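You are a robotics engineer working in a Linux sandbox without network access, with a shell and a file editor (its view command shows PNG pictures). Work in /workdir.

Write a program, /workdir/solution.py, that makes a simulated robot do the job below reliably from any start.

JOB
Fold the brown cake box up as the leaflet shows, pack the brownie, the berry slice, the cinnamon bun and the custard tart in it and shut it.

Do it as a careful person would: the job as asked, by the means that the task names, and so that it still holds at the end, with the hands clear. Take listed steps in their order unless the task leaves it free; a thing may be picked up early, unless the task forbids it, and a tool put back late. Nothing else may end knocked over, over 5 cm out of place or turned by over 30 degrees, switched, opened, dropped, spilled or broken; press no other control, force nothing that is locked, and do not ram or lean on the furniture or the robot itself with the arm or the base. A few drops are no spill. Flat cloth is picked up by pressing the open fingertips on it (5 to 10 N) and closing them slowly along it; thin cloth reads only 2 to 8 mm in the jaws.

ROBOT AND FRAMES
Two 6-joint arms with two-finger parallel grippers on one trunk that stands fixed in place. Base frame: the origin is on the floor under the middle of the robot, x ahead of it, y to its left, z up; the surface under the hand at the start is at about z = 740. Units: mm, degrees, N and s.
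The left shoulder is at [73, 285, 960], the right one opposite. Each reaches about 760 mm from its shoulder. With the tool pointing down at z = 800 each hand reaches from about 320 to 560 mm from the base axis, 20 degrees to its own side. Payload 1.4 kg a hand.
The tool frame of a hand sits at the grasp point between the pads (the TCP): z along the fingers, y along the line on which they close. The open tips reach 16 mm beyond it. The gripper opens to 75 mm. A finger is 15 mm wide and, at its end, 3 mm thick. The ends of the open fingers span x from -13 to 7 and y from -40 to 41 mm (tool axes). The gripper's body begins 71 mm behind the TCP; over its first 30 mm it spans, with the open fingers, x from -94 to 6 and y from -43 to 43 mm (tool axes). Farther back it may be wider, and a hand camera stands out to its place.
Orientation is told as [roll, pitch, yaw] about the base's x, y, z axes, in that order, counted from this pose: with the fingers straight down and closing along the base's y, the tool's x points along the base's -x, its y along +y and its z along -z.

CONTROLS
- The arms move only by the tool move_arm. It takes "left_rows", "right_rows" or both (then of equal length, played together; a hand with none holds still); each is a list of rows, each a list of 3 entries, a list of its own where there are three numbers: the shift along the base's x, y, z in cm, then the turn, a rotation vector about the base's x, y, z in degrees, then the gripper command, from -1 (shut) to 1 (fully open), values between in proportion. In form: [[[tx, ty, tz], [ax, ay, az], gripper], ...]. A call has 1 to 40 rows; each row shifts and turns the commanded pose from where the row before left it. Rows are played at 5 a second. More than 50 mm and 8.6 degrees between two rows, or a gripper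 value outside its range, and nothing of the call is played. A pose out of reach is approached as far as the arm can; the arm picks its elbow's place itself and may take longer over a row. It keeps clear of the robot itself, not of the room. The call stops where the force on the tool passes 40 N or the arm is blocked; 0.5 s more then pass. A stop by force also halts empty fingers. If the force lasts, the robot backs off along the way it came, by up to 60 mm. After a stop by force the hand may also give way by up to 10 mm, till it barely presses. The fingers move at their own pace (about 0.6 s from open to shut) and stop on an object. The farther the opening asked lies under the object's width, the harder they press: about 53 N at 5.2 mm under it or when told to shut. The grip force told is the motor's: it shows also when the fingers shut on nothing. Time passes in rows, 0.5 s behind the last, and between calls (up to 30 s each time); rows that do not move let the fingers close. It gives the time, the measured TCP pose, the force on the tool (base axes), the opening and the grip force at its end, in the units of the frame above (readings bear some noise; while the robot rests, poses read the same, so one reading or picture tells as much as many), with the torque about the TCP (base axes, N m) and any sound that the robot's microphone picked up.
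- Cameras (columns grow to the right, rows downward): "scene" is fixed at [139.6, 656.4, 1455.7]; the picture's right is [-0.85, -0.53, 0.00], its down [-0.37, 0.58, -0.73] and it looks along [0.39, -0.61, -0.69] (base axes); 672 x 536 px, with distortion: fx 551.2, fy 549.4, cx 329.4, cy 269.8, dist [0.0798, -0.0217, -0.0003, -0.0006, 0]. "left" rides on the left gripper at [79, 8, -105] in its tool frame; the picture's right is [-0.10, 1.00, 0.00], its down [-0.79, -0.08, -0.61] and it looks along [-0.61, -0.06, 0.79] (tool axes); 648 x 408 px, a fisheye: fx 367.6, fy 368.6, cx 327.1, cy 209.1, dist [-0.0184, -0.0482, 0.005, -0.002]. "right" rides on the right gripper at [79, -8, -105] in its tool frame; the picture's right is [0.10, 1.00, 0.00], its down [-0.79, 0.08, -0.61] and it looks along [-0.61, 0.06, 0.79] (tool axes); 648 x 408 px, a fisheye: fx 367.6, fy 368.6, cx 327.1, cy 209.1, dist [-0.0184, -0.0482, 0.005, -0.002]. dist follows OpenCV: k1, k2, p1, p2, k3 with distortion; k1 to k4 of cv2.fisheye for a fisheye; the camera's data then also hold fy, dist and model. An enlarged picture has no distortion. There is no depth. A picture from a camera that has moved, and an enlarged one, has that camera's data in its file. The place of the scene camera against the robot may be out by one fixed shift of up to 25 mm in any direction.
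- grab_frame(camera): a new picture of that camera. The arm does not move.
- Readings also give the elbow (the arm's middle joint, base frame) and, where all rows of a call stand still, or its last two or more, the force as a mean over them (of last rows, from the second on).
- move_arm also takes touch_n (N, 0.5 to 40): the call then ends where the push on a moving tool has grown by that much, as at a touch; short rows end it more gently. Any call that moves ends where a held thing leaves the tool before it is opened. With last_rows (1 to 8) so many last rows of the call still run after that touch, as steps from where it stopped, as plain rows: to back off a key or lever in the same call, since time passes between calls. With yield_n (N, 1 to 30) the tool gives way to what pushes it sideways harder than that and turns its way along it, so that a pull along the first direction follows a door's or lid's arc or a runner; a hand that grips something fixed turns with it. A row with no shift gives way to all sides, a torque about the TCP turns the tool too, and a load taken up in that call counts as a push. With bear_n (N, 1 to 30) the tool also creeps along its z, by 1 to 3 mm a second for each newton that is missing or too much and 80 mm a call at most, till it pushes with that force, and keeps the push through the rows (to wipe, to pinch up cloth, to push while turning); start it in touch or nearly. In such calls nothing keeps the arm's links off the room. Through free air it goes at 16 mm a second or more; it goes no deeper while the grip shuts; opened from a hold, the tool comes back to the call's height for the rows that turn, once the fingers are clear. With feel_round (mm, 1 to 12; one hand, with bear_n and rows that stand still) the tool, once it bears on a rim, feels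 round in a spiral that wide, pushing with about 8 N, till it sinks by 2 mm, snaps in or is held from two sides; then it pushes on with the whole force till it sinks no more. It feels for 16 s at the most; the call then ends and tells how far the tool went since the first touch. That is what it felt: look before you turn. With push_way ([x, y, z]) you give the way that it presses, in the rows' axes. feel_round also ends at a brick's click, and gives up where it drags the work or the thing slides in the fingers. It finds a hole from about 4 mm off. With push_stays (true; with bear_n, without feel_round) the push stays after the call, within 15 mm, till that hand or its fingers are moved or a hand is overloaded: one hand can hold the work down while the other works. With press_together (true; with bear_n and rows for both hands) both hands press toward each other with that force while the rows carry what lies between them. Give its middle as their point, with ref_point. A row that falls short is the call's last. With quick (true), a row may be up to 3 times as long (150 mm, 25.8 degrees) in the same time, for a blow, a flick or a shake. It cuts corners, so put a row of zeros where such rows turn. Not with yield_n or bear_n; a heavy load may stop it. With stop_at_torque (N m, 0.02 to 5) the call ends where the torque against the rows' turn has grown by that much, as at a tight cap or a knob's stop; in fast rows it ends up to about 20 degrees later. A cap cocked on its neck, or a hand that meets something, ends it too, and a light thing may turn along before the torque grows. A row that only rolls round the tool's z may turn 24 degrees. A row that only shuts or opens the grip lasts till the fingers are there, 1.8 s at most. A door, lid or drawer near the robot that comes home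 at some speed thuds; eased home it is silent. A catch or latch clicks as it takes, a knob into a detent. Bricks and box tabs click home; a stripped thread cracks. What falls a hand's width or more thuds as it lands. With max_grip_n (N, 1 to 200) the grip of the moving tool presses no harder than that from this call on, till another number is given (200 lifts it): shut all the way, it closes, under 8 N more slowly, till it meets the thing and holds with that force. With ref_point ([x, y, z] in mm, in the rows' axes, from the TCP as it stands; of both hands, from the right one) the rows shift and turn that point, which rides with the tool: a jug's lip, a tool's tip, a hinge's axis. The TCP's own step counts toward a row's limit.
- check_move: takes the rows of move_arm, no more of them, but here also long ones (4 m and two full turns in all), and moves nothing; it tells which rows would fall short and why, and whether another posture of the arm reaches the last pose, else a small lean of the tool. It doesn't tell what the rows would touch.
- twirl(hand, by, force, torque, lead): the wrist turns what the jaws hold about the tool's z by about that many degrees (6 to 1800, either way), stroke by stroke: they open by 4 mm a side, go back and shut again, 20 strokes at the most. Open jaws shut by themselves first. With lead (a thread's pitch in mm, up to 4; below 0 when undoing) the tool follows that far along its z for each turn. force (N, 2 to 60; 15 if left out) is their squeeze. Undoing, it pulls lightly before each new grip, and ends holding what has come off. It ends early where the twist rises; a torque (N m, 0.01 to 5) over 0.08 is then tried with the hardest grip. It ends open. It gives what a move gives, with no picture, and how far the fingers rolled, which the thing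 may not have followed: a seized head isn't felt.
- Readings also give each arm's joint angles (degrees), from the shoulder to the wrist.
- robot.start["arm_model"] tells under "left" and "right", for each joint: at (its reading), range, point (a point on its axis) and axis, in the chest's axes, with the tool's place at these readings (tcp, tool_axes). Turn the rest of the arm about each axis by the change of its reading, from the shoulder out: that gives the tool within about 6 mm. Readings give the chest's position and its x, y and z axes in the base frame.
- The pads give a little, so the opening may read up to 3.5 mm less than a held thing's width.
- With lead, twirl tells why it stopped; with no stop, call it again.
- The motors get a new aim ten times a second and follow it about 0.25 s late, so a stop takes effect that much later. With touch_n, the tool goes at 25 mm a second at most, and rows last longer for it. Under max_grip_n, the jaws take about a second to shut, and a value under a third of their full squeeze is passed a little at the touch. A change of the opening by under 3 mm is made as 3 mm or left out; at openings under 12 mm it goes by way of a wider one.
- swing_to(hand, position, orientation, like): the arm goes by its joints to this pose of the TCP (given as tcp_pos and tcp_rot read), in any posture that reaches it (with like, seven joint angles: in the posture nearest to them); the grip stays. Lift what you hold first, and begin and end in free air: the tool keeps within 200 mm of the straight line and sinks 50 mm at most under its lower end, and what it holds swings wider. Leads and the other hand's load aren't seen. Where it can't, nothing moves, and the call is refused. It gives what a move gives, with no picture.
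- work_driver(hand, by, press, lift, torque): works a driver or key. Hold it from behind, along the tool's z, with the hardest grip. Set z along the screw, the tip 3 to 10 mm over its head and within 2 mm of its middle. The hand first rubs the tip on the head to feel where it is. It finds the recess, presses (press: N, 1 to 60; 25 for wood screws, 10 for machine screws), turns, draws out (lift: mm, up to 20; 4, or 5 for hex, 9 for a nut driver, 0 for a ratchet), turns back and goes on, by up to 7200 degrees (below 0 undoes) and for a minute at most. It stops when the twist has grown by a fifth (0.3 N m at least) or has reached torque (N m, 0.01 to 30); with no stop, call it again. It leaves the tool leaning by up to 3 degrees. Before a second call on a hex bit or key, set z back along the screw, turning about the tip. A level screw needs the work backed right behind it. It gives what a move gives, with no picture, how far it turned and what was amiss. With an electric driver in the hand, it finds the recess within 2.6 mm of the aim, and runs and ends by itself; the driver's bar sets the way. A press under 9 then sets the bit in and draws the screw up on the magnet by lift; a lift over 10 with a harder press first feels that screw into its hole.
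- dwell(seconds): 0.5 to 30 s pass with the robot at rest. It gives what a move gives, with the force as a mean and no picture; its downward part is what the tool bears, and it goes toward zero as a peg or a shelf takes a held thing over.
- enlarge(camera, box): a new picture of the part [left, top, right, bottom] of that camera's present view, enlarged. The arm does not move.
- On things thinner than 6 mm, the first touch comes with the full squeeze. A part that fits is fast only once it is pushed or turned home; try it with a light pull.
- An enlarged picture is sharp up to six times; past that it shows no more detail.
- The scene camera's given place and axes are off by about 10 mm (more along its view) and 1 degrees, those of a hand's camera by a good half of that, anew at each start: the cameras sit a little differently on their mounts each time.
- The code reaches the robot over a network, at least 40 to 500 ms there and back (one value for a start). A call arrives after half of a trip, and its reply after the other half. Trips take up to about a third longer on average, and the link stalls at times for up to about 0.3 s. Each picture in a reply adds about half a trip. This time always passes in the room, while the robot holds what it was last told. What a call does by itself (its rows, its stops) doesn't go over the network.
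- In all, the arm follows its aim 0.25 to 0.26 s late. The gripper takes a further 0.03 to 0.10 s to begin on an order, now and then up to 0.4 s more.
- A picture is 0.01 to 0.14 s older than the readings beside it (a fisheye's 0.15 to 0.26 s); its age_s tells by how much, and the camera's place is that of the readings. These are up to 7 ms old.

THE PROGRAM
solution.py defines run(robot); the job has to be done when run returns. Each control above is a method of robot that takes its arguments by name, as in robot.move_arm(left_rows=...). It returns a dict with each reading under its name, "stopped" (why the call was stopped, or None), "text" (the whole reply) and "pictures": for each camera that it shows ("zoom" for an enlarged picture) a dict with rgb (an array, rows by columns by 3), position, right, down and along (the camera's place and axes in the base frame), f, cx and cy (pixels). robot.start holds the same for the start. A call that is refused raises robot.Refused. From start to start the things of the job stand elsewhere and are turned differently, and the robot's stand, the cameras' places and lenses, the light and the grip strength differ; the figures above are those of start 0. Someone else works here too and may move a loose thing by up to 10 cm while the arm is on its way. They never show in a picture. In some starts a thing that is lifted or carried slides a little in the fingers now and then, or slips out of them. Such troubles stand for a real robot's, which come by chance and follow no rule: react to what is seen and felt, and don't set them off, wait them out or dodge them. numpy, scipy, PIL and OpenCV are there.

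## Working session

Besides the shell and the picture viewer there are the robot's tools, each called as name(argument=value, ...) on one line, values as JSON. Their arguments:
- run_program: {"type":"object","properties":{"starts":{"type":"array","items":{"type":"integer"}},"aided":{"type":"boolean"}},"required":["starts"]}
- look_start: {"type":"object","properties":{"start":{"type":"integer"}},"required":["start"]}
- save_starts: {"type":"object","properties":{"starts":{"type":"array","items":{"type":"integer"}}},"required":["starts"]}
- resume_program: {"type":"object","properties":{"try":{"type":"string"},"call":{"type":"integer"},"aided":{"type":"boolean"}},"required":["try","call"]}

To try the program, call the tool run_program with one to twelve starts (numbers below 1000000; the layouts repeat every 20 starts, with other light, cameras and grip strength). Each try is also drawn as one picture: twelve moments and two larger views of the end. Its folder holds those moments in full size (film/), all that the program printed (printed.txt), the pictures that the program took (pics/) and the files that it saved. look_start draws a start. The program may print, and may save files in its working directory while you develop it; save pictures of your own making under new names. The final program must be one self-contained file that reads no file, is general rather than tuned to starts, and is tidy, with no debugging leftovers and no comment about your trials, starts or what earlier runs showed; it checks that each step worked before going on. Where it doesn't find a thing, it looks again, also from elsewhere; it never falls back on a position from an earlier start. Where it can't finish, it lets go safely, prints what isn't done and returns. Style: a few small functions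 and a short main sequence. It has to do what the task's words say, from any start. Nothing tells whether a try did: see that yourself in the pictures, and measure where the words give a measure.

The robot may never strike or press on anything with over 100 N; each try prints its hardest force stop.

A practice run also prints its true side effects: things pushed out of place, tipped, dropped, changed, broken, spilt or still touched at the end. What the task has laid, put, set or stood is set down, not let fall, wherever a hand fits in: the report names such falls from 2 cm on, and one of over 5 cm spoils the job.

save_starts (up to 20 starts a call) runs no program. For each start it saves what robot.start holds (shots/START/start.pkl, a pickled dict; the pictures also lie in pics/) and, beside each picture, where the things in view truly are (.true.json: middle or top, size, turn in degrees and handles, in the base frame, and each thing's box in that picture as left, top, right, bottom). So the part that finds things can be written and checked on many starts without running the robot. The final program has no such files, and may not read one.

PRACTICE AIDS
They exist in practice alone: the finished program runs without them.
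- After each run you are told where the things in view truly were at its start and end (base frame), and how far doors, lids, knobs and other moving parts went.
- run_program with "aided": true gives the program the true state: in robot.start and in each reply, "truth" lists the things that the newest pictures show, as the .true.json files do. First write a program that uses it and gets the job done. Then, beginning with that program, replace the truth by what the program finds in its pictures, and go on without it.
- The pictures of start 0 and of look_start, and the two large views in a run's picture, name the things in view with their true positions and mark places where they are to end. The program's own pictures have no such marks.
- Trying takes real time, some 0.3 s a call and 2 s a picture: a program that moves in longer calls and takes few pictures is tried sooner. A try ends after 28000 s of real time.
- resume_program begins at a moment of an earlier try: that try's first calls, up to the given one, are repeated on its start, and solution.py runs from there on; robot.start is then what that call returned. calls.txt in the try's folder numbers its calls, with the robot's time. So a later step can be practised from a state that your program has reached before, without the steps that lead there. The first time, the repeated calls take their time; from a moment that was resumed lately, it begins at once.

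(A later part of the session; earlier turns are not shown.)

```bash
cd /workdir && cat d3/geo.py d3/arm.py d3/blank.py
```

```text
import re
from copy import deepcopy
from functools import partial
from itertools import product

import cv2
import numpy as np
from scipy.spatial.transform import Rotation

X, Y, Z = np.eye(3)
DOWN = np.diag([-1.0, 1.0, -1.0])
inv = np.linalg.inv


def unit(v):
    return np.asarray(v, float) / (np.linalg.norm(v, axis=-1, keepdims=True) + 1e-12)


def pose(p=(0, 0, 0), R=np.eye(3)):
    T = np.eye(4)
    T[:3, :3], T[:3, 3] = R, p
    return T


def rot(axis, deg):
    return cv2.Rodrigues(unit(axis) * np.radians(deg))[0]


def hinge(at, axis, deg):
    """The motion that turns things about a line."""
    R = rot(axis, deg)
    return pose(np.asarray(at, float) - R @ at, R)


def twist(x):
    """The small motion given by a shift (mm) and a rotation vector (degrees)."""
    return pose(x[:3], cv2.Rodrigues(np.radians(x[3:6]))[0])


def untwist(T):
    return np.r_[T[:3, 3], Rotation.from_matrix(T[:3, :3]).as_rotvec(degrees=True)]


def apply(T, P):
    return np.asarray(P, float) @ T[:3, :3].T + T[:3, 3]


def camera_pose(pic):
    return pose(pic['position'], np.column_stack([pic['right'], pic['down'], pic['along']]))


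def project(pic, P):
    """Pixels of points given in a fisheye camera's axes."""
    k, r = pic['dist'], np.hypot(P[..., 0], P[..., 1]) + 1e-9
    t = np.minimum(np.arctan2(r, P[..., 2]), 1.3)
    d = t * (1 + k[0] * t**2 + k[1] * t**4 + k[2] * t**6 + k[3] * t**8)
    return P[..., :2] * (d / r)[..., None] * [pic['f'], pic['fy']] + [pic['cx'], pic['cy']]


def rays(pic, uv):
    """Unit rays, in the camera's axes, through these pixels."""
    t = np.linspace(0, 1.28, 300)
    reach = (project(pic, np.c_[np.sin(t), 0 * t, np.cos(t)])[:, 0] - pic['cx']) / pic['f']
    xy = (np.asarray(uv, float) - [pic['cx'], pic['cy']]) / [pic['f'], pic['fy']]
    r = np.linalg.norm(xy, axis=-1, keepdims=True) + 1e-9
    a = np.interp(r, np.maximum.accumulate(reach), t)
    return np.concatenate([xy / r * np.sin(a), np.cos(a)], -1)


def sample(img, uv):
    uv = np.asarray(uv, np.float32)
    flat = uv.reshape(len(uv), -1, 2)
    out = cv2.remap(img, flat[..., 0], flat[..., 1], cv2.INTER_LINEAR, borderMode=cv2.BORDER_REPLICATE)
    return out.reshape(uv.shape[:-1] + img.shape[2:])


def along(line, step):
    """Evenly spaced points on a polyline, and its direction at each."""
    pts, ways = [], []
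    for a, b in zip(line[:-1], line[1:]):
        n = max(1, round(np.linalg.norm(b - a) / step))
        pts += [a + (b - a) * (i + 0.5) / n for i in range(n)]
        ways += [unit(b - a)] * n
    return np.array(pts), np.array(ways)


def image_normals(pic, P, ways):
    uv = project(pic, P)
    t = project(pic, P + 0.1 * ways) - uv
    return uv, t[:, ::-1] * [1, -1] / (np.linalg.norm(t, axis=1, keepdims=True) + 1e-12)


def best_step(response, s):
    """Place and height of the peak in each row, where nearer peaks count for more."""
    i = np.argmax((response * (1 - 0.4 * np.abs(s) / s[-1]))[:, 1:-1], axis=1) + 1
    a, b, c = (response[np.arange(len(i)), i + k] for k in (-1, 0, 1))
    return s[i] + np.clip((a - c) / np.minimum(2 * (a - 2 * b + c), -1e-6), -1, 1), b


def grown(mask, by):
    """A mask widened by so many cells, or narrowed if that is negative."""
    disc = cv2.getStructuringElement(cv2.MORPH_ELLIPSE, (2 * abs(by) + 1,) * 2)
    return (cv2.dilate if by > 0 else cv2.erode)(mask.astype(np.uint8), disc) > 0


def patches(mask):
    """The connected parts of a mask, the largest first."""
    count, labels = cv2.connectedComponents(mask.astype(np.uint8))
    return sorted((labels == i for i in range(1, count)), key=lambda patch: -patch.sum())


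# ---------------------------------------------------------------- the arms

SIDE = {'left': 1, 'right': -1}
OTHER = {'left': 'right', 'right': 'left'}
LOW, HIGH = np.array([-148, -88, 2, -88, 2, -118.0]), np.array([173, 118, 175, 88, 178, 118.0])
STIFFNESS = np.array([4000, 6000, 6000, 350, 330, 200.0])  # N mm a degree
UPPER, FORE, CRANK, WRIST = 264.0, 245.0, 60.0, 74.0
TCP = np.array([44.0, 0, 166.3])


def chain(hand, q):
    """The tool's pose, and a point and the axis of each joint."""
    s, q = SIDE[hand], np.radians(q)
    e = np.array([np.cos(q[0]), -s * np.sin(q[0]), 0])
    n, foot = np.array([-e[1], e[0], 0]), np.array([60.0, 300.0 * s, 960.0])
    upper, fore, crank, d, up = (np.sin(a) * e + np.cos(a) * Z for a in (q[1], q[1] + q[2], q[1] + q[2] - np.pi / 2, q[1:4].sum(), q[1:4].sum() - np.pi / 2))
    shoulder = foot + 20 * e
    elbow = shoulder + UPPER * upper
    wrist = elbow + FORE * fore + CRANK * crank
    centre, b = wrist + WRIST * d, s * (q[4] - np.pi / 2)
    z = np.cos(b) * d + np.sin(b) * n
    y0 = np.cos(b) * n - np.sin(b) * d
    y, x = np.cos(q[5]) * y0 - s * np.sin(q[5]) * up, -np.cos(q[5]) * up - s * np.sin(q[5]) * y0
    R = np.column_stack([x, y, z])
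    return pose(centre + R @ TCP, R), np.array([foot, shoulder, elbow, wrist, centre, centre]), np.array([-s * Z, n, n, n, s * up, -s * z])


def fk(hand, q):
    return chain(hand, q)[0]


def ik(hand, T):
    """The joint angles for a pose of the tool; NaN where it is out of reach."""
    s, R = SIDE[hand], T[:3, :3]
    w = T[:3, 3] - R @ TCP - [60, 300 * s, 960]
    turn = np.arctan2(w[1], w[0])
    e, n = np.array([np.cos(turn), np.sin(turn), 0]), np.array([-np.sin(turn), np.cos(turn), 0])
    pitch, b = np.arctan2(-R[2, 2], R[:, 2] @ e), np.arcsin(np.clip(R[:, 2] @ n, -1, 1))
    pitch += 2 * np.pi * (pitch < -2)
    d, up = np.cos(pitch) * e - np.sin(pitch) * Z, np.sin(pitch) * e + np.cos(pitch) * Z
    r, h = (w - WRIST * d) @ e - 20, w[2] - WRIST * d[2]
    far, fore = np.hypot(r, h), np.hypot(FORE, CRANK)
    if not 30 < far < UPPER + fore - 1:
        return np.full(6, np.nan)
    a1 = np.arctan2(h, r) + np.arccos((UPPER**2 + far**2 - fore**2) / (2 * UPPER * far))
    a2 = np.arctan2(h - UPPER * np.sin(a1), r - UPPER * np.cos(a1)) - np.arctan2(CRANK, FORE)
    roll = np.arctan2(R[:, 1] @ up, R[:, 1] @ (np.cos(b) * n - np.sin(b) * d))
    return np.degrees([-s * turn, np.pi / 2 - a1, a1 - a2, pitch + a2, np.pi / 2 + s * b, -s * roll])


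def torques(hand, q, force, at):
    """Joint torques (N mm) for a force at a point of the tool."""
    T, points, axes = chain(hand, q)
    return np.cross(axes, apply(T, at) - points) @ force


def hand_balls(hand, width):
    """Balls (x, y, z, radius) that cover the gripper, in the tool's frame."""
    finger = np.array([[0, 1.5, 12, 5], [-6, 2.5, 0, 9], [-8, 4, -18, 12], [-6, 9, -40, 14], [-30, 7, -38, 13], [-8, 11, -60, 16], [-38, 10, -60, 15], [-70, 8, -64, 14]])
    half = np.vstack([finger + [0, width / 2, 0, 0], [[x, 28, -88, 24] for x in (-12, -45, -78)]])
    middle = [[-44, 0, z, 33] for z in (-115, -145, -170)] + [[-88, 0, -115, 22], [79, 8 * SIDE[hand], -108, 22], [45, 0, -125, 12], [12, 0, -135, 12]]
    return np.vstack([half, half * [1, -1, 1, 1], middle])


def balls(hand, q, width):
    """Balls that cover the gripper and the arm, in the base frame."""
    T, (_, shoulder, elbow, wrist, centre, _), axes = chain(hand, q)
    b, up = hand_balls(hand, width), SIDE[hand] * axes[4]
    b[:, :3] = apply(T, b[:, :3])
    links = [centre + 45 * up, (centre + wrist) / 2 + 25 * up, *np.linspace(wrist, elbow, 6), *np.linspace(elbow, shoulder, 5)[1:4]]
    return np.vstack([b, np.c_[links, [36, 34, 40] + [42] * 8]])


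def gap(a, b):
    return (np.linalg.norm(a[:, None, :3] - b[None, :, :3], axis=2) - a[:, None, 3] - b[None, :, 3]).min()


def block(low, high, T=np.eye(4)):
    """A block as a solid: nine bounding planes."""
    return np.vstack([np.c_[np.eye(3), np.negative(high)], np.c_[-np.eye(3), low]])[np.arange(9) % 6] @ inv(T)


BODY = [block([-100, -440, 780], [160, 440, 838]), block([0, 245, 838], [115, 355, 1000]), block([0, -355, 838], [115, -245, 1000])]
CHEST = np.array([[x, y, 825, 22] for x in range(0, 151, 25) for y in range(-425, 426, 25)])


def clearance(b, solids):
    """The least distance between balls and solids."""
    return ((np.reshape(solids, (-1, 9, 4)) @ np.c_[b[:, :3], np.ones(len(b))].T).max(1) - b[:, 3]).min(initial=999)


def margin(q):
    """Degrees to the nearest end of a joint's range."""
    return np.nan_to_num(np.minimum(q - LOW, HIGH - q).min(), nan=-99)


# ---------------------------------------------------------------- the box
# The box's frame lies on the table under the middle of its floor: x toward the right side, y toward the lid.

CARD = 3.0


def blank_panels():
    """name: (parent, a point of the crease, the crease's axis, outline) on the flat blank."""
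    def both(*half):
        return list(half) + [(-u, v) for u, v in half[::-1]]

    panels = {'floor': (None, None, None, both((86.5, -91.5), (86.5, 91.5))),
              'front': ('floor', (0, -91.5), -X, both((87.9, -142.5), (87.9, -91.5))),
              'rim': ('front', (0, -142.5), -X, both((83.7, -149.5), (83.7, -142.5))),
              'inner': ('rim', (0, -149.5), -X, both((80.9, -198.3), (83.5, -149.5))),
              'back': ('floor', (0, 91.5), X, both((86.6, 91.5), (86.6, 142.8))),
              'lid': ('back', (0, 142.8), X, both((82.8, 142.8), (82.8, 315.8))),
              'tuck': ('lid', (0, 315.8), X, both((77.3, 315.8), (65.9, 358.5)))}
    ear = [(90, 88.3), (135.8, 88.3), (135.8, 127.3), (125.4, 147), (90, 147)]
    wing = [(82.3, 148.9), (91.7, 151), (100.7, 156.6), (108.6, 166.7), (125.5, 196.6), (125.5, 292.4), (82.3, 309.1)]
    for s in (-1, 1):
        def mirror(outline, t=1):
            return [(s * u, t * v) for u, v in outline][::s * t]

        side = mirror([(86.5, -88.3), (137.7, -88.3), (137.7, 88.3), (86.5, 88.3)])
        panels['side', s] = ('floor', (s * 86.5, 0), -s * Y, side)
        panels['ear', s, -1] = (('side', s), (0, -88.3), -X, mirror(ear, -1))
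        panels['ear', s, 1] = (('side', s), (0, 88.3), X, mirror(ear))
        panels['wing', s] = ('lid', (s * 82.3, 0), -s * Y, mirror(wing))
        panels['tab', s] = ('inner', (0, -198.3), -X, mirror([(32.1, -201.3), (63.3, -201.3), (64.8, -198.3), (30.2, -198.3)]))
    return panels


PANELS = blank_panels()


def folded(angles):
    """For each panel the motion that takes it from the flat blank to its place at these crease angles."""
    places = {}
    for name, (parent, at, axis, _) in PANELS.items():
        places[name] = places[parent] @ hinge([*at, CARD / 2], axis, angles.get(name, 0)) if parent else np.eye(4)
    return places


def panel_shape(outline):
    """A panel's bounding planes, and points and directions along its edges."""
    o = np.array(outline + outline[:1], float)
    out = np.array([unit([b[1] - a[1], a[0] - b[0], 0]) for a, b in zip(o, o[1:])])
    planes = np.vstack([np.c_[out, -(out[:, :2] * o[:-1]).sum(1)], [[0, 0, 1, -CARD]], [[0, 0, -1, 0]] * (9 - len(o))])
    edges = [along(np.c_[o, np.full(len(o), z)], 7) for z in (0, CARD)]
    return planes, np.vstack([e[0] for e in edges]), np.vstack([e[1] for e in edges])


SHAPES = {name: panel_shape(panel[3]) for name, panel in PANELS.items()}
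EDGE_OWNER = np.concatenate([[i] * len(shape[1]) for i, shape in enumerate(SHAPES.values())])
EDGE_POINTS, EDGE_WAYS = (np.vstack([shape[k] for shape in SHAPES.values()]) for k in (1, 2))


def cast(places, directions):
    """Distance to the first card that each ray from the origin meets, and a number for the face met."""
    planes = np.array([SHAPES[name][0] @ inv(T) for name, T in places.items()], np.float32)
    slope = np.einsum('nk,pfk->npf', directions.astype(np.float32), planes[..., :3])
    t = -planes[..., 3] / np.where(np.abs(slope) < 1e-9, 1e-9, slope)
    entries = np.where(slope < 0, t, -np.inf)
    near = entries.max(2)
    near[(near > np.where(slope < 0, np.inf, t).min(2)) | (near < 0)] = np.inf
    n, first = np.arange(len(near)), near.argmin(1)
    return near[n, first], np.round(planes[first, entries[n, first].argmax(1), :3] @ [5, 11, 17])


def edge_points(places, which=slice(None)):
    T = np.array(list(places.values()))[EDGE_OWNER[which]]
    return np.einsum('nij,nj->ni', T[:, :3, :3], EDGE_POINTS[which]) + T[:, :3, 3], np.einsum('nij,nj->ni', T[:, :3, :3], EDGE_WAYS[which])


def family(name):
    """A panel and all that hang on it."""
    return [name] + [n for child, panel in PANELS.items() if panel[0] == name for n in family(child)]


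def wall_of(name):
    """The wall that a panel hangs on."""
    return name if PANELS[name][0] == 'floor' else wall_of(PANELS[name][0])


def families(names):
    return [member for name in names for member in family(name)]


def owned_by(names):
    return np.isin(EDGE_OWNER, [list(PANELS).index(name) for name in names])


def visible_edges(pic, places):
    """The edge points that show in a picture: index, pixel, normal, and whether they lie on the box's outline."""
    P, ways = edge_points(places)
    uv, n = image_normals(pic, P, ways)
    rows, cols = pic['rgb'].shape[:2]
    i = np.flatnonzero((uv > 3).all(1) & (uv < [cols - 4, rows - 4]).all(1) & (P[:, 2] > 0.35 * np.linalg.norm(P, axis=1)))
    i = i[pic['clear'][uv[i, 1].astype(int), uv[i, 0].astype(int)]]
    far = np.linalg.norm(P[i], axis=1)
    i = i[cast(places, P[i] / far[:, None])[0] > far - 0.7]
    if not len(i):
        return i, uv[i], n[i], i > 0
    da, db = (cast(places, rays(pic, uv[i] + s * n[i]))[0] for s in (0.7, -0.7))
    wide = [np.isinf(cast(places, rays(pic, uv[i] + s * n[i]))[0]) for s in (4, -4)]
    outline = (np.isinf(da) & wide[0] & np.isfinite(db)) | (np.isinf(db) & wide[1] & np.isfinite(da))
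    n[i[np.isinf(db)]] *= -1
    inside = np.isfinite(da + db) & ~wide[0] & ~wide[1] & (np.abs(np.minimum(da, 1e6) - np.minimum(db, 1e6)) > 8)
    keep = outline | inside
    return i[keep], uv[i[keep]], n[i[keep]], outline[keep]
```

```bash
cd /workdir && cat d3/rig.py d3/core.py
```

```text
# ---------------------------------------------------------------- the robot

TIP = np.array([0, 0, 16.0])


class Trouble(Exception):
    """A step did not work."""


class Rig:
    """The robot, moved by where its hands truly are."""

    def __init__(self, robot):
        self.robot, self.last, self.belief = robot, robot.start, Belief()
        self.command = {hand: self.reading(hand) for hand in SIDE}
        self.opening = {hand: 75.0 for hand in SIDE}
        self.told = {hand: inv(self.reading(hand)) @ camera_pose(robot.start['pictures'][hand]) for hand in SIDE}
        self.mount, self.looked_from = {}, dict(self.command)
        self.furniture, self.table_edge, self.slate, self.view = [], 0, None, None
        self.busy, self.clicks = set(), 0

    def reading(self, hand):
        return pose(self.last[hand + '_tcp_pos'], Rotation.from_euler('xyz', self.last[hand + '_tcp_rot'], degrees=True).as_matrix() @ DOWN)

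    def joints(self, hand):
        return np.delete(np.array(self.last[hand + '_joint angles'], float), 2)

    def width(self, hand):
        return min(75.0, self.last[hand + '_width'])

    def tool(self, hand):
        """Where the tool truly is."""
        return self.reading(hand) @ twist(self.belief.error(hand, self.joints(hand)) @ self.belief.mean)

    def joints_for(self, hand, T):
        q = ik(hand, T)
        for _ in range(2):
            if np.isnan(q[0]):
                raise Trouble(f'the {hand} hand cannot reach {T[:3, 3].round()}')
            q = ik(hand, T @ inv(twist(self.belief.error(hand, q) @ self.belief.mean)))
        if np.isnan(q[0]):
            raise Trouble(f'the {hand} hand cannot reach {T[:3, 3].round()}')
        return q

    def aim(self, hand, T, force=None, at=TIP):
        """The pose to command so that the soft arm comes to T, pushing with that force at that point of the tool."""
        q = self.joints_for(hand, T)
        return fk(hand, q if force is None else q + torques(hand, q, force, at) / STIFFNESS)

    def steps(self, hand, way, step, turn):
        """Divides a list of (commanded pose, opening) into rows' worth."""
        steps, last = [], self.command[hand]
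        for T, opening in way:
            shift, spin = T[:3, 3] - last[:3, 3], untwist(T @ inv(last))[3:]
            n = int(max(np.linalg.norm(shift) / step, np.linalg.norm(spin) / turn)) + 1
            steps += [(pose(last[:3, 3] + shift * i / n, twist(np.r_[0, 0, 0, spin * i / n])[:3, :3] @ last[:3, :3]), opening) for i in range(1, n + 1)]
            last = T
        return steps

    def row(self, hand, T, opening):
        shift, spin = T[:3, 3] - self.command[hand][:3, 3], untwist(T @ inv(self.command[hand]))[3:]
        self.command[hand], self.opening[hand] = T, opening
        return [(shift / 10).tolist(), spin.tolist(), float(np.clip(opening / 37.5 - 1, -1, 1))]

    def play(self, ways, step=40, turn=8, wait=0, **options):
        """Moves one hand or both along their ways; false if that was stopped."""
        while ways:
            steps = {hand: self.steps(hand, way, step, turn) for hand, way in ways.items()}
            count = max(map(len, steps.values())) + wait
            steps = {hand: s + s[-1:] * (count - len(s)) for hand, s in steps.items()}
            self.last = self.robot.move_arm(**{hand + '_rows': [self.row(hand, *s) for s in steps[hand][:40]] for hand in steps}, **options)
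            note(self, ways)  # DEBUG
            self.clicks += self.last['text'].count('click')
            played, stopped = 40, self.last['stopped']
            if stopped:
                self.command.update({hand: self.reading(hand) for hand in ways})
                if 'left the tool' not in str(stopped):
                    return False
                played = int(re.search(r'stopped in row (\d+)', self.last['text'])[1]) - 1
            ways, wait = {hand: s[played:] for hand, s in steps.items() if s[played:]}, 0
        return True

    def go(self, hand, T, opening=None, force=None, at=TIP, **options):
        return self.play({hand: [(self.aim(hand, T, force, at), self.opening[hand] if opening is None else opening)]}, **options)

    def grip(self, hand, opening, **options):
        return self.play({hand: [(self.command[hand], opening)]}, **options)

    def settle(self, hand, T, within=0.8):
        """Takes up what the joints' friction leaves of a move through free air."""
        for _ in range(4):
            if np.linalg.norm(apply(self.tool(hand), TIP) - apply(T, TIP)) < within:
                break
            q = ik(hand, self.command[hand]) + self.joints_for(hand, T) - ik(hand, self.reading(hand))
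            if np.isnan(q[0]) or not self.play({hand: [(fk(hand, q), self.opening[hand])]}):
                break

    def push(self, hand):
        return -np.array(self.last[hand + '_ft_force'])

    def picture(self, hand):
        """A new picture, and the function that gives its camera's true pose from the belief's mean."""
        self.last = {**self.last, **self.robot.grab_frame(camera=hand)}
        pic, other = prepare(self.last['pictures'][hand]), OTHER[hand]
        if hand not in self.mount:
            self.mount[hand] = camera_in_hand(pic, self.told[hand], self.width(hand))
        read, error = camera_pose(pic) @ inv(self.told[hand]), self.belief.error(hand, self.joints(hand))
        keep = 0.9 * np.exp(-np.linalg.norm(untwist(inv(self.looked_from[hand]) @ read) / [150, 150, 150, 40, 40, 40]))
        self.belief.loosen((hand, 'slack'), SLACK * np.sqrt(1 - keep**2), keep)
        self.looked_from[hand] = read

        def camera(mean):
            return read @ twist(error @ mean) @ self.mount[hand]

        body = np.vstack([balls(other, self.joints(other), self.width(other)), CHEST])
        body[:, :3] = apply(inv(camera(self.belief.mean)), body[:, :3])
        hide_robot(pic, self.mount[hand], self.width(hand), body)
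        return pic, camera

    def look(self, hand, shifted=3.0, spans=(0, 130)):
        """Brings the belief up to date with a picture of the box, which may have shifted. False if it is not found."""
        pic, camera = self.picture(hand)
        self.belief.loosen('box', np.array([1, 1, 0, 0, 0, 0.4]) * shifted)
        for span in spans:
            belief = deepcopy(self.belief)
            found = belief.update(pic, camera, span)
            noted(self, hand, pic, camera, belief, span)  # DEBUG
            if found:
                self.belief.mean, self.belief.cov = belief.mean, belief.cov
                break
        self.view = pic, camera(self.belief.mean)
        return found


# ---------------------------------------------------------------- planning
# A track is a list of parts, a part a list of (pose, opening); the first part brings the hand to the card.
# A step offers its tracks as tracks(box, angles), each under a key.

ELBOW_ROOM = 35
PARK = {hand: ik(hand, pose([250, 560 * s, 960], rot(Z, 50 * s) @ DOWN)) for hand, s in SIDE.items()}


def tool_pose(tips, way, camera):
    """The tool with the middle of its fingertips at a point, pointing this way, its camera toward that side."""
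    z = unit(way)
    x = unit(camera - np.dot(camera, z) * z)
    return pose(np.asarray(tips, float) - 16 * z, np.column_stack([x, np.cross(z, x), z]))


def back(T, by):
    return T @ pose(-by * Z)


def above(T, by):
    return pose(by * Z) @ T


def cards(box, angles, but=()):
    """The panels that stand off the table, as solids."""
    return [SHAPES[name][0] @ inv(box @ T) for name, T in folded(angles).items() if name not in but and apply(T, SHAPES[name][1])[:, 2].max() > 9]


def other_arm(rig, hand):
    """Balls on the other arm, where it holds something or else where it is parked."""
    hand = OTHER[hand]
    return balls(hand, rig.joints(hand) if hand in rig.busy else PARK[hand], rig.width(hand))


def spare(rig, b, card):
    """The room round an arm's balls, in mm; a mm from the card counts as 3."""
    palm = b[:-11][b[:-11, 3] > 12]
    return min(clearance(b[:-3], BODY + rig.furniture), 3 * clearance(b, card), gap(palm, b[-3:]), (palm[:, 2] - palm[:, 3]).min() - TABLE + 10)


def choices(rig, hand, tracks, moving=(), box=None, angles=None):
    """(room, key, balls on the arm's way) for each track that the hand could take; a degree left to a joint counts as 3 mm."""
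    box, angles = rig.belief.box() if box is None else box, angles or rig.belief.angles()
    whole, still = cards(box, angles), cards(box, angles, moving)
    for key, track in tracks(box, angles):
        stops = [(ik(hand, T), width, still if i else whole) for i, part in enumerate(track) for T, width in part[:-1:max(1, len(part) // 4)] + part[-1:]]
        least = min(min(3 * margin(q), 2 * (q[2] - 30)) for q, _, _ in stops)
        if least > 0:
            way = [balls(hand, q, width) for q, width, _ in stops]
            yield min(least, *(spare(rig, b, stop[2]) for b, stop in zip(way, stops))), key, np.vstack(way)


def first_best(plans, enough):
    """Of plans that begin with their room, the first with enough, or else that with the most."""
    best = (-np.inf, None, None)
    for plan in plans:
        best = max(best, plan, key=lambda plan: plan[0])
        if best[0] >= enough:
            break
    return best


def roomiest(options, arm, enough=30):
    return first_best(((min(least, gap(way, arm) - ELBOW_ROOM), key, way) for least, key, way in options), enough)


def roomiest_pair(lefts, rights, enough=25):
    """(room, the left hand's key, the right one's) for two hands that work at once."""
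    lefts, rights = (sorted(options, key=lambda option: -min(option[0], enough)) for options in (lefts, rights))
    best = (-np.inf, None, None)
    for left, right in product(lefts, rights):
        if min(left[0], right[0], enough) > best[0]:
            best = max(best, (min(left[0], right[0], gap(left[2], right[2]) - ELBOW_ROOM), left[1], right[1]), key=lambda plan: plan[0])
    return best


def standing_room(rig, box, angles):
    """The room that the box would have on the table at this place."""
    P = apply(box, edge_points(folded(angles), slice(None, None, 3))[0])
    walls = apply(box, [[-87, -45, 0], [-87, 45, 0], [0, 91, 0]])[:, 0].min() - rig.table_edge
    return min(clearance(np.c_[P, np.zeros(len(P))], BODY + rig.furniture), walls + 25)


def best_place(rig, usual, work, enough=25, turn=8):
    """A place for the box near the usual (x, y, yaw), with room for it and, by work(box), for the hands."""
    offsets = np.array(list(product(range(-3, 4), range(-3, 4), range(-3, 4) if turn else [0])))
    best, now, angles = (-np.inf, None), rig.belief.box(), rig.belief.angles()
    for offset in offsets[np.argsort((offsets**2).sum(1), kind='stable')]:
        x, y, yaw = usual + offset * [20, 25, turn]
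        box = pose([x, y, now[2, 3]], rot(Z, yaw))
        least = min(standing_room(rig, B, angles) + more for B, more in zip(between(now, box, 3)[1:], (15, 0)))
        if least > best[0]:
            best = max(best, (min(least, work(box)), box), key=lambda b: b[0])
        if best[0] > enough - 1.5 * (offset**2).sum():
            break
    print('  place room %.0f' % best[0], untwist(best[1])[[0, 1, 5]])  # DEBUG
    return best[1]


# ---------------------------------------------------------------- moving

def follow(rig, hand, part, force=None, **options):
    if not rig.play({hand: [(rig.aim(hand, T, force), width) for T, width in part]}, **options):
        raise Trouble(f'the {hand} hand ran into something')


def joint_path(corners):
    """Joint angles a row apart, from the first of these to the last."""
    return [q for a, b in zip(corners, corners[1:]) if np.abs(b - a).max() > 0.01
            for q in np.linspace(a, b, int(np.abs((b - a) / [4.5, 4.5, 5, 7, 7, 7]).max()) + 2)[1:]]


def travel(rig, hand, goal, width):
    """Swings the arm to these joint angles, raised as far as it takes to clear what is in the way."""
    start, card, arm = rig.joints(hand), cards(rig.belief.box(), rig.belief.angles()), balls(OTHER[hand], rig.joints(OTHER[hand]), 75)

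    def raised(first, second, bend):
        up = np.array([0, -1, bend, 1 - bend, 0, 0])
        return joint_path([start, *np.clip([start + first * up, goal + second * up], LOW + 3, HIGH - 3), goal])

    def cost(path):
        return sum(max(0, 70 - min(spare(rig, b, card), gap(b, arm) - ELBOW_ROOM))**2 for b in (balls(hand, q, 75) for q in path)) + 300 * len(path)

    if np.abs(goal - start).max() > 1:
        path = min((raised(a, b, bend) for a in (0, 12, 28) for b in (0, 12, 28) for bend in (0, 0.6)), key=cost)
        if not rig.play({hand: [(fk(hand, q), width) for q in path]}, step=48, turn=8.4, max_grip_n=200):
            raise Trouble(f'the {hand} arm ran into something')
        rig.command[hand] = rig.reading(hand)


def park(rig, hand):
    if hand not in rig.busy and np.abs(rig.joints(hand) - PARK[hand]).max() > 6:
        travel(rig, hand, PARK[hand], 75)


def choose(rig, hand, tracks, moving=()):
    return needs_room(roomiest(choices(rig, hand, tracks, moving), other_arm(rig, hand)))[0]


def needs_room(plan):
    said('  room %.0f' % plan[0], *[p for p in plan[1:] if isinstance(p, tuple)])  # DEBUG
    if plan[0] < -10:
        raise Trouble('there is no room to work')
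    return plan[1:]


def go_to(rig, hand, tracks, key):
    park(rig, OTHER[hand])
    start, width = dict(tracks(rig.belief.box(), rig.belief.angles()))[key][0][0]
    travel(rig, hand, rig.joints_for(hand, start), width)


def approach(rig, hand, tracks, key):
    """Goes to the start of a track and looks there. Gives the track as the box is then seen."""
    belief, before = rig.belief, rig.belief.box()
    go_to(rig, hand, tracks, key)
    if not rig.look(hand):
        raise Trouble(f'the {hand} hand does not see the box')
    if np.linalg.norm(untwist(inv(before) @ belief.box()) * [1, 1, 1, 0, 0, 2]) > 35:
        raise Trouble('the box has been moved')
    return dict(tracks(belief.box(), belief.angles()))[key]


def press(rig, hand, T, force, at=TIP, deepest=15):
    """Builds up this push, a mostly downward one, at that point of the tool, over the pose T and not far under it."""
    for _ in range(8):
        pressed, height = -rig.push(hand)[2], (rig.tool(hand) - T)[2, 3]
        if pressed > -force[2] - 4 or height < -deepest:
            break
        rig.go(hand, above(T, height), force=force * min(1, (pressed + 10) / -force[2]), at=at, step=8)


def withdraw(rig, hand):
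    """Eases off, opens the hand and draws it up and away."""
    T, opening = rig.reading(hand), min(75, rig.width(hand) + 35)
    if np.abs(rig.joints(hand) - PARK[hand]).max() > 6:
        rig.play({hand: [(T, rig.opening[hand]), *[(T, opening)] * 3, (above(back(T, 50), 35), opening)]}, step=15, max_grip_n=200)
    rig.busy.discard(hand)


def between(A, B, count):
    """Poses from A to B, both lying flat."""
    turn = untwist(B @ inv(A))[5]
    return [pose(A[:3, 3] + f * (B - A)[:3, 3], rot(Z, f * turn) @ A[:3, :3]) for f in np.linspace(0, 1, count)]


class Stance:
    """A hand's way of working at a crease. In the crease's frame x points outward, away from the floor of the box.
    The fingers close along x, the camera lies toward c * y, and the hand leans toward the camera.
    Pad 1 is the outer one, pad -1 the inner one, 0 their middle."""

    def __init__(self, rig, hand, box, crease, offset, c, lean):
        _, at, axis, _ = PANELS[crease]
        self.rig, self.hand, self.crease, self.c, self.lean = rig, hand, crease, c, lean
        self.frame = box @ pose(np.array([*at, 0]) + offset * np.abs(axis), np.column_stack([np.cross(Z, axis), -axis, Z]))

    def corner(self, pad, width):
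        return np.array([np.interp(self.lean, [-5, 5], [-5, 6.5]), self.c * pad * width / 2, 16])

    def pose(self, x, z, width=0, tilt=0, pad=-1):
        """The tool's pose with that pad's tip at (x, z), the hand tilted inward."""
        R = rot(Y, -tilt) @ rot(X, -self.c * self.lean) @ np.column_stack([self.c * Y, self.c * X, -Z])
        return self.frame @ pose([x, 0, z] - R @ self.corner(pad, width), R)

    def part(self, keys):
        return [(self.pose(*key), key[2]) for key in keys]

    def stop(self, x, z, width=0, tilt=0, pad=-1, force=(0, 0), opening=None):
        aim = self.rig.aim(self.hand, self.pose(x, z, width, tilt, pad), self.frame[:3, [0, 2]] @ force, self.corner(pad, width))
        return aim, width if opening is None else opening

    def go(self, *stops, **options):
        if not self.rig.play({self.hand: stops}, **options):
            raise Trouble(f'the {self.hand} hand ran into something')

    def width(self):
        return self.rig.width(self.hand)

    def tip(self, pad=-1, more=0):
        return apply(inv(self.frame) @ self.rig.tool(self.hand), self.corner(pad, self.width() + more))[[0, 2]]

    def tilt(self):
        return np.degrees(np.arcsin(self.c * self.rig.tool(self.hand)[2, 1]))

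    def push(self):
        return self.rig.push(self.hand) @ self.frame[:3, [0, 2]]


def stances(rig, hand, crease, offsets, leans, parts):
    """The tracks that these parts, lists of (x, z, width, tilt), give in each stance."""
    def tracks(box, angles):
        for key in ((offset, c, lean) for lean in leans for offset in offsets for c in (-1, 1)):
            yield key, [Stance(rig, hand, box, crease, *key).part(keys) for keys in parts]
    return tracks
```

```bash
cd /workdir && cat d3/lid.py d3/front.py d3/carry.py
```

```text
# ---------------------------------------------------------------- the lid

LIFT_LID = [[(305, 80, 0, -35), (300, 9, 0, -35)], [(252, 9, 0, -35)],
            [(x, z, 0, -35) for x, z in ((236, 18), (222, 65), (191, 110), (150, 146), (108, 167), (65, 176), (15, 176), (-18, 171))],
            [(40, 175, 0, -35), (130, 170, 0, -35), (220, 130, 0, -40)]]
LIFT_BACK = [[(220, 90, 0, -45), (150, 30, 0, -50)], [(36, 24, 0, -50)],
             [(*behind(a, 38), 0, tilt) for a, tilt in ((45, -50), (60, -45), (75, -38), (90, -32), (113, -30))], [(60, 50, 0, -35), (120, 110, 0, -35)]]


def grip_tracks(box, angles):
    """Takes the front wall from above."""
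    for lean, u, c in product((30, 40), (0, -30), (-1, 1)):
        T = box @ tool_pose([u, -88, 22], rot(Y, -lean) @ -Z, c * X)
        yield (lean, u, c), [[(back(T, 75), 45), (T, 45)]]


def bear_down(rig):
    """The hand that holds the front wall presses the middle of the floor on the table."""
    T = rig.belief.box() @ rig.grasp
    at = apply(inv(rig.grasp), [0, -15, 0])
    rig.go('right', above(T, (rig.tool('right') - T)[2, 3]), force=-10 * Z, at=at, step=8)
    press(rig, 'right', T, -17 * Z, at)


def hold_box(rig, steps, usual):
    """The right hand holds the box by its front wall at a place where the left one has room for these steps."""
    if 'right' not in rig.busy:
        rig.grip_key = choose(rig, 'right', grip_tracks)
        follow(rig, 'right', approach(rig, 'right', grip_tracks, rig.grip_key)[0], step=20)
        pinch(rig, 'right')
    elif work_room(rig, steps, None) > 15:
        return
    rig.busy.add('right')
    park(rig, 'left')
    rig.grasp = slide(rig, 'right', best_place(rig, usual, partial(work_room, rig, steps)))
    bear_down(rig)


def work_room(rig, steps, box):
    held = list(choices(rig, 'right', lambda *state: [(rig.grip_key, dict(grip_tracks(*state))[rig.grip_key])], PANELS, box))
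    return min(min(held[0][0], roomiest(choices(rig, 'left', tracks, family('back'), box), held[0][2])[0]) for tracks in steps) if held else -np.inf


def lift(rig, crease, parts, attempt):
    """The right hand tips the lid off the table; the left fingertips go under it and sweep it up."""
    belief, tracks = rig.belief, stances(rig, 'left', 'back', (0, -30), (20, 35, 5, -10), parts)
    hold_box(rig, [tracks], (390, 130, 5))
    come, under, sweep, leave = approach(rig, 'left', tracks, choose(rig, 'left', tracks, family('back')))
    rig.grasp = inv(belief.box()) @ rig.tool('right')
    follow(rig, 'left', come, step=20)
    follow(rig, 'right', [(belief.box() @ hinge([0, -93, 0], X, a) @ rig.grasp, 0) for a in (0, 6, 12)], -4 * Z, turn=3)
    follow(rig, 'left', under, step=12)
    follow(rig, 'right', [(belief.box() @ rig.grasp, 0)], -8 * Z, turn=3)
    bear_down(rig)
    belief.expect(crease, 35 if crease == 'lid' else 20, 15)
    belief.loosen('lid' if crease == 'back' else 'back', 6)
    follow(rig, 'left', sweep, step=12)
    print('  lifted %.0f %.0f' % (tang('back'), tang('lid')))  # DEBUG
    follow(rig, 'left', leave, step=20)


def fold_wing(rig, name, attempt):
    roll, fork = partial(roll_tracks, name, (115,)), partial(fork_tracks, name)
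    flat = rig.belief.angles()[name] < 42
    hold_box(rig, [roll, fork] if flat else [fork], (390, 170, -12) if name[1] < 0 else (390, 130, 30))
    roll_flap(rig, name, roll) if flat else squeeze_flap(rig, name)


def tuck_tracks(box, angles):
    """Pinches the tuck, and lowers the lid as it turns the tuck about its crease."""
    for low, lean, c in product((38, 28), (40, 20), (-1, 1)):
        def at(a, f):
            lowered = {'back': angles['back'] * (1 - f) + 3 * f, 'lid': angles['lid'] * (1 - f) + low * f, 'tuck': a}
            return box @ folded({**angles, **lowered})['tuck'] @ tool_pose([0, 329, 1.5], rot(Z, lean) @ -Y, c * X)

        now = angles['tuck'] + 15
        yield (low, lean, c), ([(back(at(now, 0), 70), 70), (at(now, 0), 70)], [(at(a, f), 0) for a, f in zip(np.linspace(now, 118, 10), np.linspace(0, 1, 10))],
                               [(at(a, f), 0) for a, f in zip(np.linspace(118, 62, 7), np.linspace(1, 0.2, 7))], [(at(62, 0.2), 40), (back(at(62, 0.2), 70), 40)])


def fold_tuck(rig, attempt):
    hold_box(rig, [tuck_tracks], (400, 170, 0))
    roll_flap(rig, 'tuck', tuck_tracks)


def raise_lid(rig):
    until(rig, 'raise the lid', past(rig, 'lid', 35), partial(lift, rig, 'lid', LIFT_LID))
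    until(rig, 'raise the back wall', past(rig, 'back', 17), partial(lift, rig, 'back', LIFT_BACK))


def fold_lid_flaps(rig):
    for name in ('wing', -1), ('wing', 1):
        until(rig, 'fold a wing in', past(rig, name, 87), partial(fold_wing, rig, name), 7)
    until(rig, 'fold the tuck in', past(rig, 'tuck', 50), partial(fold_tuck, rig))


# ---------------------------------------------------------------- the front wall

ROLL = [[(30, 135, 0, 0), (100, 110, 0, -20), (125, 70, 0, -40)],
        [(118, 10, 0, -50), (92, 9, 0, -50), (80, 30, 0, -50), (58, 60, 40, -50), (28, 80, 66, -48), (0, 86, 66, -45)],
        [(-18, 82, 66, -42), (-30, 68, 59, -32), (-36, 55, 49, -20), (-35, 41, 40, -8), (-28, 29, 31, 0), (-21, 21, 22, 0)],
        [(-28, 8, 30, 3), (-7, 8, 9, -4), (-25, 110, 45, 0)]]
ROLL_PUSH = [(0, 0)] * 4 + [(-3, 0), (-4, 0), (-5, -2), (-5, -4), (-4, -5), (-2, -5), (0, -5), (0, -5)]


def roll_over_tracks(rig):
    return stances(rig, 'right', 'front', (15, 0), (15, 28), ROLL)


def hold_tracks(box, angles):
    """Holds the near side wall upright."""
    for lean, v, c in product((50, 35), (25, 0), (1, -1)):
        flared, upright = (box @ folded({('side', -1): a})['side', -1] @ tool_pose([-116, v, 1.5], rot(Z, -lean) @ X, c * Y) for a in (82, 93))
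        yield (lean, v, c), [[(above(flared, 70), 66), (flared, 66)], [(upright, 0)]]


def front_plan(rig, box=None):
    return roomiest_pair(choices(rig, 'left', hold_tracks, family(('side', -1)), box), choices(rig, 'right', roll_over_tracks(rig), PANELS, box))


def sight(rig, hand, tracks, key):
    """Comes along the first part of a track, looking at each of its stops."""
    for i in range(1, len(approach(rig, hand, tracks, key)[0])):
        follow(rig, hand, [dict(tracks(rig.belief.box(), rig.belief.angles()))[key][0][i]], step=25)
        rig.look(hand, spans=(0,))


def close_wall(hand):
    """The fingers reach down on both sides of the front wall and close its two layers."""
    hand.go(hand.stop(1.5, 20, 30, 3, 1), hand.stop(1.5, 8, 30, 3, 1, (0, -2)), step=4, turn=3)
    for width, tilt in ((24, 0), (20, -2), (16, -4), (12, -4), (8, -3), (0, 0)):
        hand.go(hand.stop(1.5, 8, max(width, 9), tilt, 1, opening=width), step=3, turn=3)
    for grip in (25, 12):
        hand.go(hand.stop(-3, hand.tip()[1] - 1, pad=0, force=(0, -grip / 2)), step=3, max_grip_n=grip, wait=3)
    print('  closed w%.1f' % hand.width(), *['%.0f' % tang(c) for c in ('front', 'rim', 'inner', ('side', 1))])  # DEBUG
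    hand.go(hand.stop(-3, 22, 45, pad=0), hand.stop(-3, 110, 45, pad=0), step=15, max_grip_n=200)


def seat_tabs(rig, key):
    """Presses on the front wall's rim till both tabs have clicked home."""
    for offset in (key[0], 45, -20):
        if rig.clicks < 2:
            hand = Stance(rig, 'right', rig.belief.box(), 'front', offset, *key[1:])
            hand.go(hand.stop(-6, 85), step=15, wait=2)
            rig.settle('right', hand.pose(-6, 60))
            for push in (6, 12, 20, 26):
                if rig.clicks < 2:
                    hand.go(hand.stop(-6, min(hand.tip()[1], 56), force=(0, -push)), step=4)
            hand.go(hand.stop(-6, 100))


def roll_front(rig):
    """With the left hand holding the box, the right one lifts the front wall and rolls the inner wall over the ears."""
    belief, (left, right) = rig.belief, needs_room(front_plan(rig))
    come, hold = approach(rig, 'left', hold_tracks, left)
    follow(rig, 'left', come, step=20)
    pinch(rig, 'left')
    rig.busy.add('left')
    follow(rig, 'left', hold, -5 * Z, turn=4)
    press(rig, 'left', hold[0][0], -16 * Z)
    belief.expect(('side', -1), 92, 2)
    sight(rig, 'right', roll_over_tracks(rig), right)
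    hand, rig.clicks = Stance(rig, 'right', belief.box(), 'front', *right), 0
    for crease, angle, spread in (('front', 55, 15), ('rim', 45, 15), ('inner', 40, 22), (('side', -1), 80, 7)):
        belief.expect(crease, angle, spread)
    for key, push in zip(ROLL[1] + ROLL[2], ROLL_PUSH):
        hand.go(hand.stop(*key, force=push), step=10 if key[0] >= 0 else 8, turn=4)
        TRACE.append('%.0f/%.0f/%.0f' % (tang('front'), tang('rim'), tang('inner')))  # DEBUG
    print(' ', *TRACE[-8:])  # DEBUG
    close_wall(hand)
    seat_tabs(rig, right)
    if rig.clicks:
        for crease, angle in (('front', 90), ('rim', 82), ('inner', 98), *[(c, 90) for s in (-1, 1) for c in (('side', s), ('ear', s, -1))]):
            belief.expect(crease, angle, 6 if crease == 'front' else 2)
    withdraw(rig, 'left')


def fold_front(rig, attempt):
    """First tips the box over its front crease, so that the front wall stands off the table."""
    flat = rig.belief.angles()['front'] < 11
    if flat or front_plan(rig)[0] < 0 and attempt % 2:
        carry(rig, best_place(rig, (370, 170, 5), lambda box: front_plan(rig, box)[0]), min(44 + 4 * attempt, 52) * flat)
    else:
        roll_front(rig)


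def raise_front(rig):
    until(rig, 'fold the front wall', lambda: rig.clicks > 1 and rig.belief.angles()['front'] > 83, partial(fold_front, rig), 7)


# ---------------------------------------------------------------- shifting the box

HOME = (395, 190, 0)


def tipped(box, grasp, most):
    """The part in which a hand tips the box forward, over its front crease."""
    return [(above(box, min(2, a / 5)) @ hinge([0, -91.5, 0], X, a) @ grasp, 0) for a in np.linspace(0, most, 12 if most else 1)]


def carry_tracks(goal, tip, box, angles):
    for lean, s, v, c in product((20, 30, 10, 0) if tip else (0, 20, -20), (-1, 1), (-35,) if tip else (25, -25), (-1, 1)):
        if angles['side', s] > 55:
            grasp = folded({('side', s): min(88, angles['side', s])})['side', s] @ tool_pose([s * 110, v, 1.5], rot(Z, s * lean) @ (-s * X), c * Y)
            yield (lean, s, v, c), ([(back(box @ grasp, 70), 60), (box @ grasp, 60)], [(B @ grasp, 0) for B in between(box, goal, 8)],
                                    tipped(goal, grasp, tip), [(goal @ grasp, 40), (back(goal @ grasp, 70), 40)])


def pinch(rig, hand, force=200):
    """Shuts a hand on card."""
    rig.grip(hand, 0, max_grip_n=force, wait=3 if force > 100 else 10)
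    if rig.width(hand) < 1.2:
        raise Trouble(f'the {hand} hand missed the card')


def slide(rig, hand, goal):
    """Slides the box, which that hand holds, to a new place. Gives the hand's pose in the box's frame."""
    belief = rig.belief
    now = belief.box()
    grasp, far = inv(now) @ rig.tool(hand), np.linalg.norm(untwist(inv(now) @ goal))
    belief.mean[belief.at['box']] = untwist(goal)
    belief.loosen('box', np.array([1, 1, 0, 0, 0, 0.4]) * min(8, far / 4))
    follow(rig, hand, [(B @ grasp, 0) for B in between(now, goal, 8)], -1.5 * Z, step=15, turn=3, wait=1)
    return grasp


def carry(rig, goal, tip=0):
    """The left hand slides the box to a place by a side wall, and there tips it forward by that much."""
    tracks = partial(carry_tracks, goal, tip)
    come, *_, leave = approach(rig, 'left', tracks, choose(rig, 'left', tracks, PANELS))
    follow(rig, 'left', come, step=20)
    pinch(rig, 'left')
    arc = tipped(goal, slide(rig, 'left', goal), tip)
    if tip:
        rig.belief.expect('front', 0.4 * tip, 10)
        follow(rig, 'left', arc + arc[::-1], step=15, turn=5)
    rig.grip('left', 40, wait=2)
    follow(rig, 'left', leave, step=20)


def room_for(rig, hand, steps, moving, box=None):
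    """The room that a hand has for all of these steps' tracks."""
    arm = balls(OTHER[hand], PARK[OTHER[hand]], 0)
    return min(roomiest(choices(rig, hand, tracks, moving, box), arm)[0] for tracks in steps)


def drag_tracks(goal, box, angles):
    for turn, lean in product(range(0, 360, 45), (0, 20)):
        way = rot(Z, turn) @ X
        grasp = tool_pose([0, 20, CARD], -Z - np.tan(np.radians(lean)) * way, way)
        yield (turn, lean), ([(above(box @ grasp, 110), 60), (box @ grasp, 60)], [(B @ grasp, 60) for B in between(box, goal, 6)], [(above(goal @ grasp, 80), 60)])


def drag(rig, goal):
    """The left hand presses on the floor of the box and slides it to a place."""
    tracks = partial(drag_tracks, goal)
    come, way, leave = approach(rig, 'left', tracks, choose(rig, 'left', tracks))
    follow(rig, 'left', [(above(come[-1][0], 5), 60)], step=20)
    press(rig, 'left', come[-1][0], -16 * Z)
    sunk = (rig.tool('left') - come[-1][0])[2, 3]
    rig.belief.mean[rig.belief.at['box']] = untwist(goal)
    rig.belief.loosen('box', [25, 25, 0, 0, 0, 6])
    follow(rig, 'left', [(above(T, sunk), width) for T, width in way], 6 * unit((way[-1][0] - way[0][0])[:3, 3]) - 16 * Z, step=10)
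    follow(rig, 'left', leave, step=20)


def make_room(rig, steps, moving, usual=HOME):
    """Brings the box to where the left hand has room for these steps, unless it has that here."""
    belief, work = rig.belief, partial(room_for, rig, 'left', steps, moving)

    def worth(box):
        return min(work(box), standing_room(rig, box, belief.angles()) + 15, 115 - np.linalg.norm(box[:2, 3] - usual[:2]))

    if worth(belief.box()) < 15:
        move, goal = carry, best_place(rig, usual, work)
        if room_for(rig, 'left', [partial(carry_tracks, goal, 0)], PANELS) < 5:
            move, goal = drag, best_place(rig, (*usual[:2], untwist(belief.box())[5]), work, turn=0)
        if worth(goal) > worth(belief.box()) + 4:
            move(rig, goal)
            inspect(rig)
```

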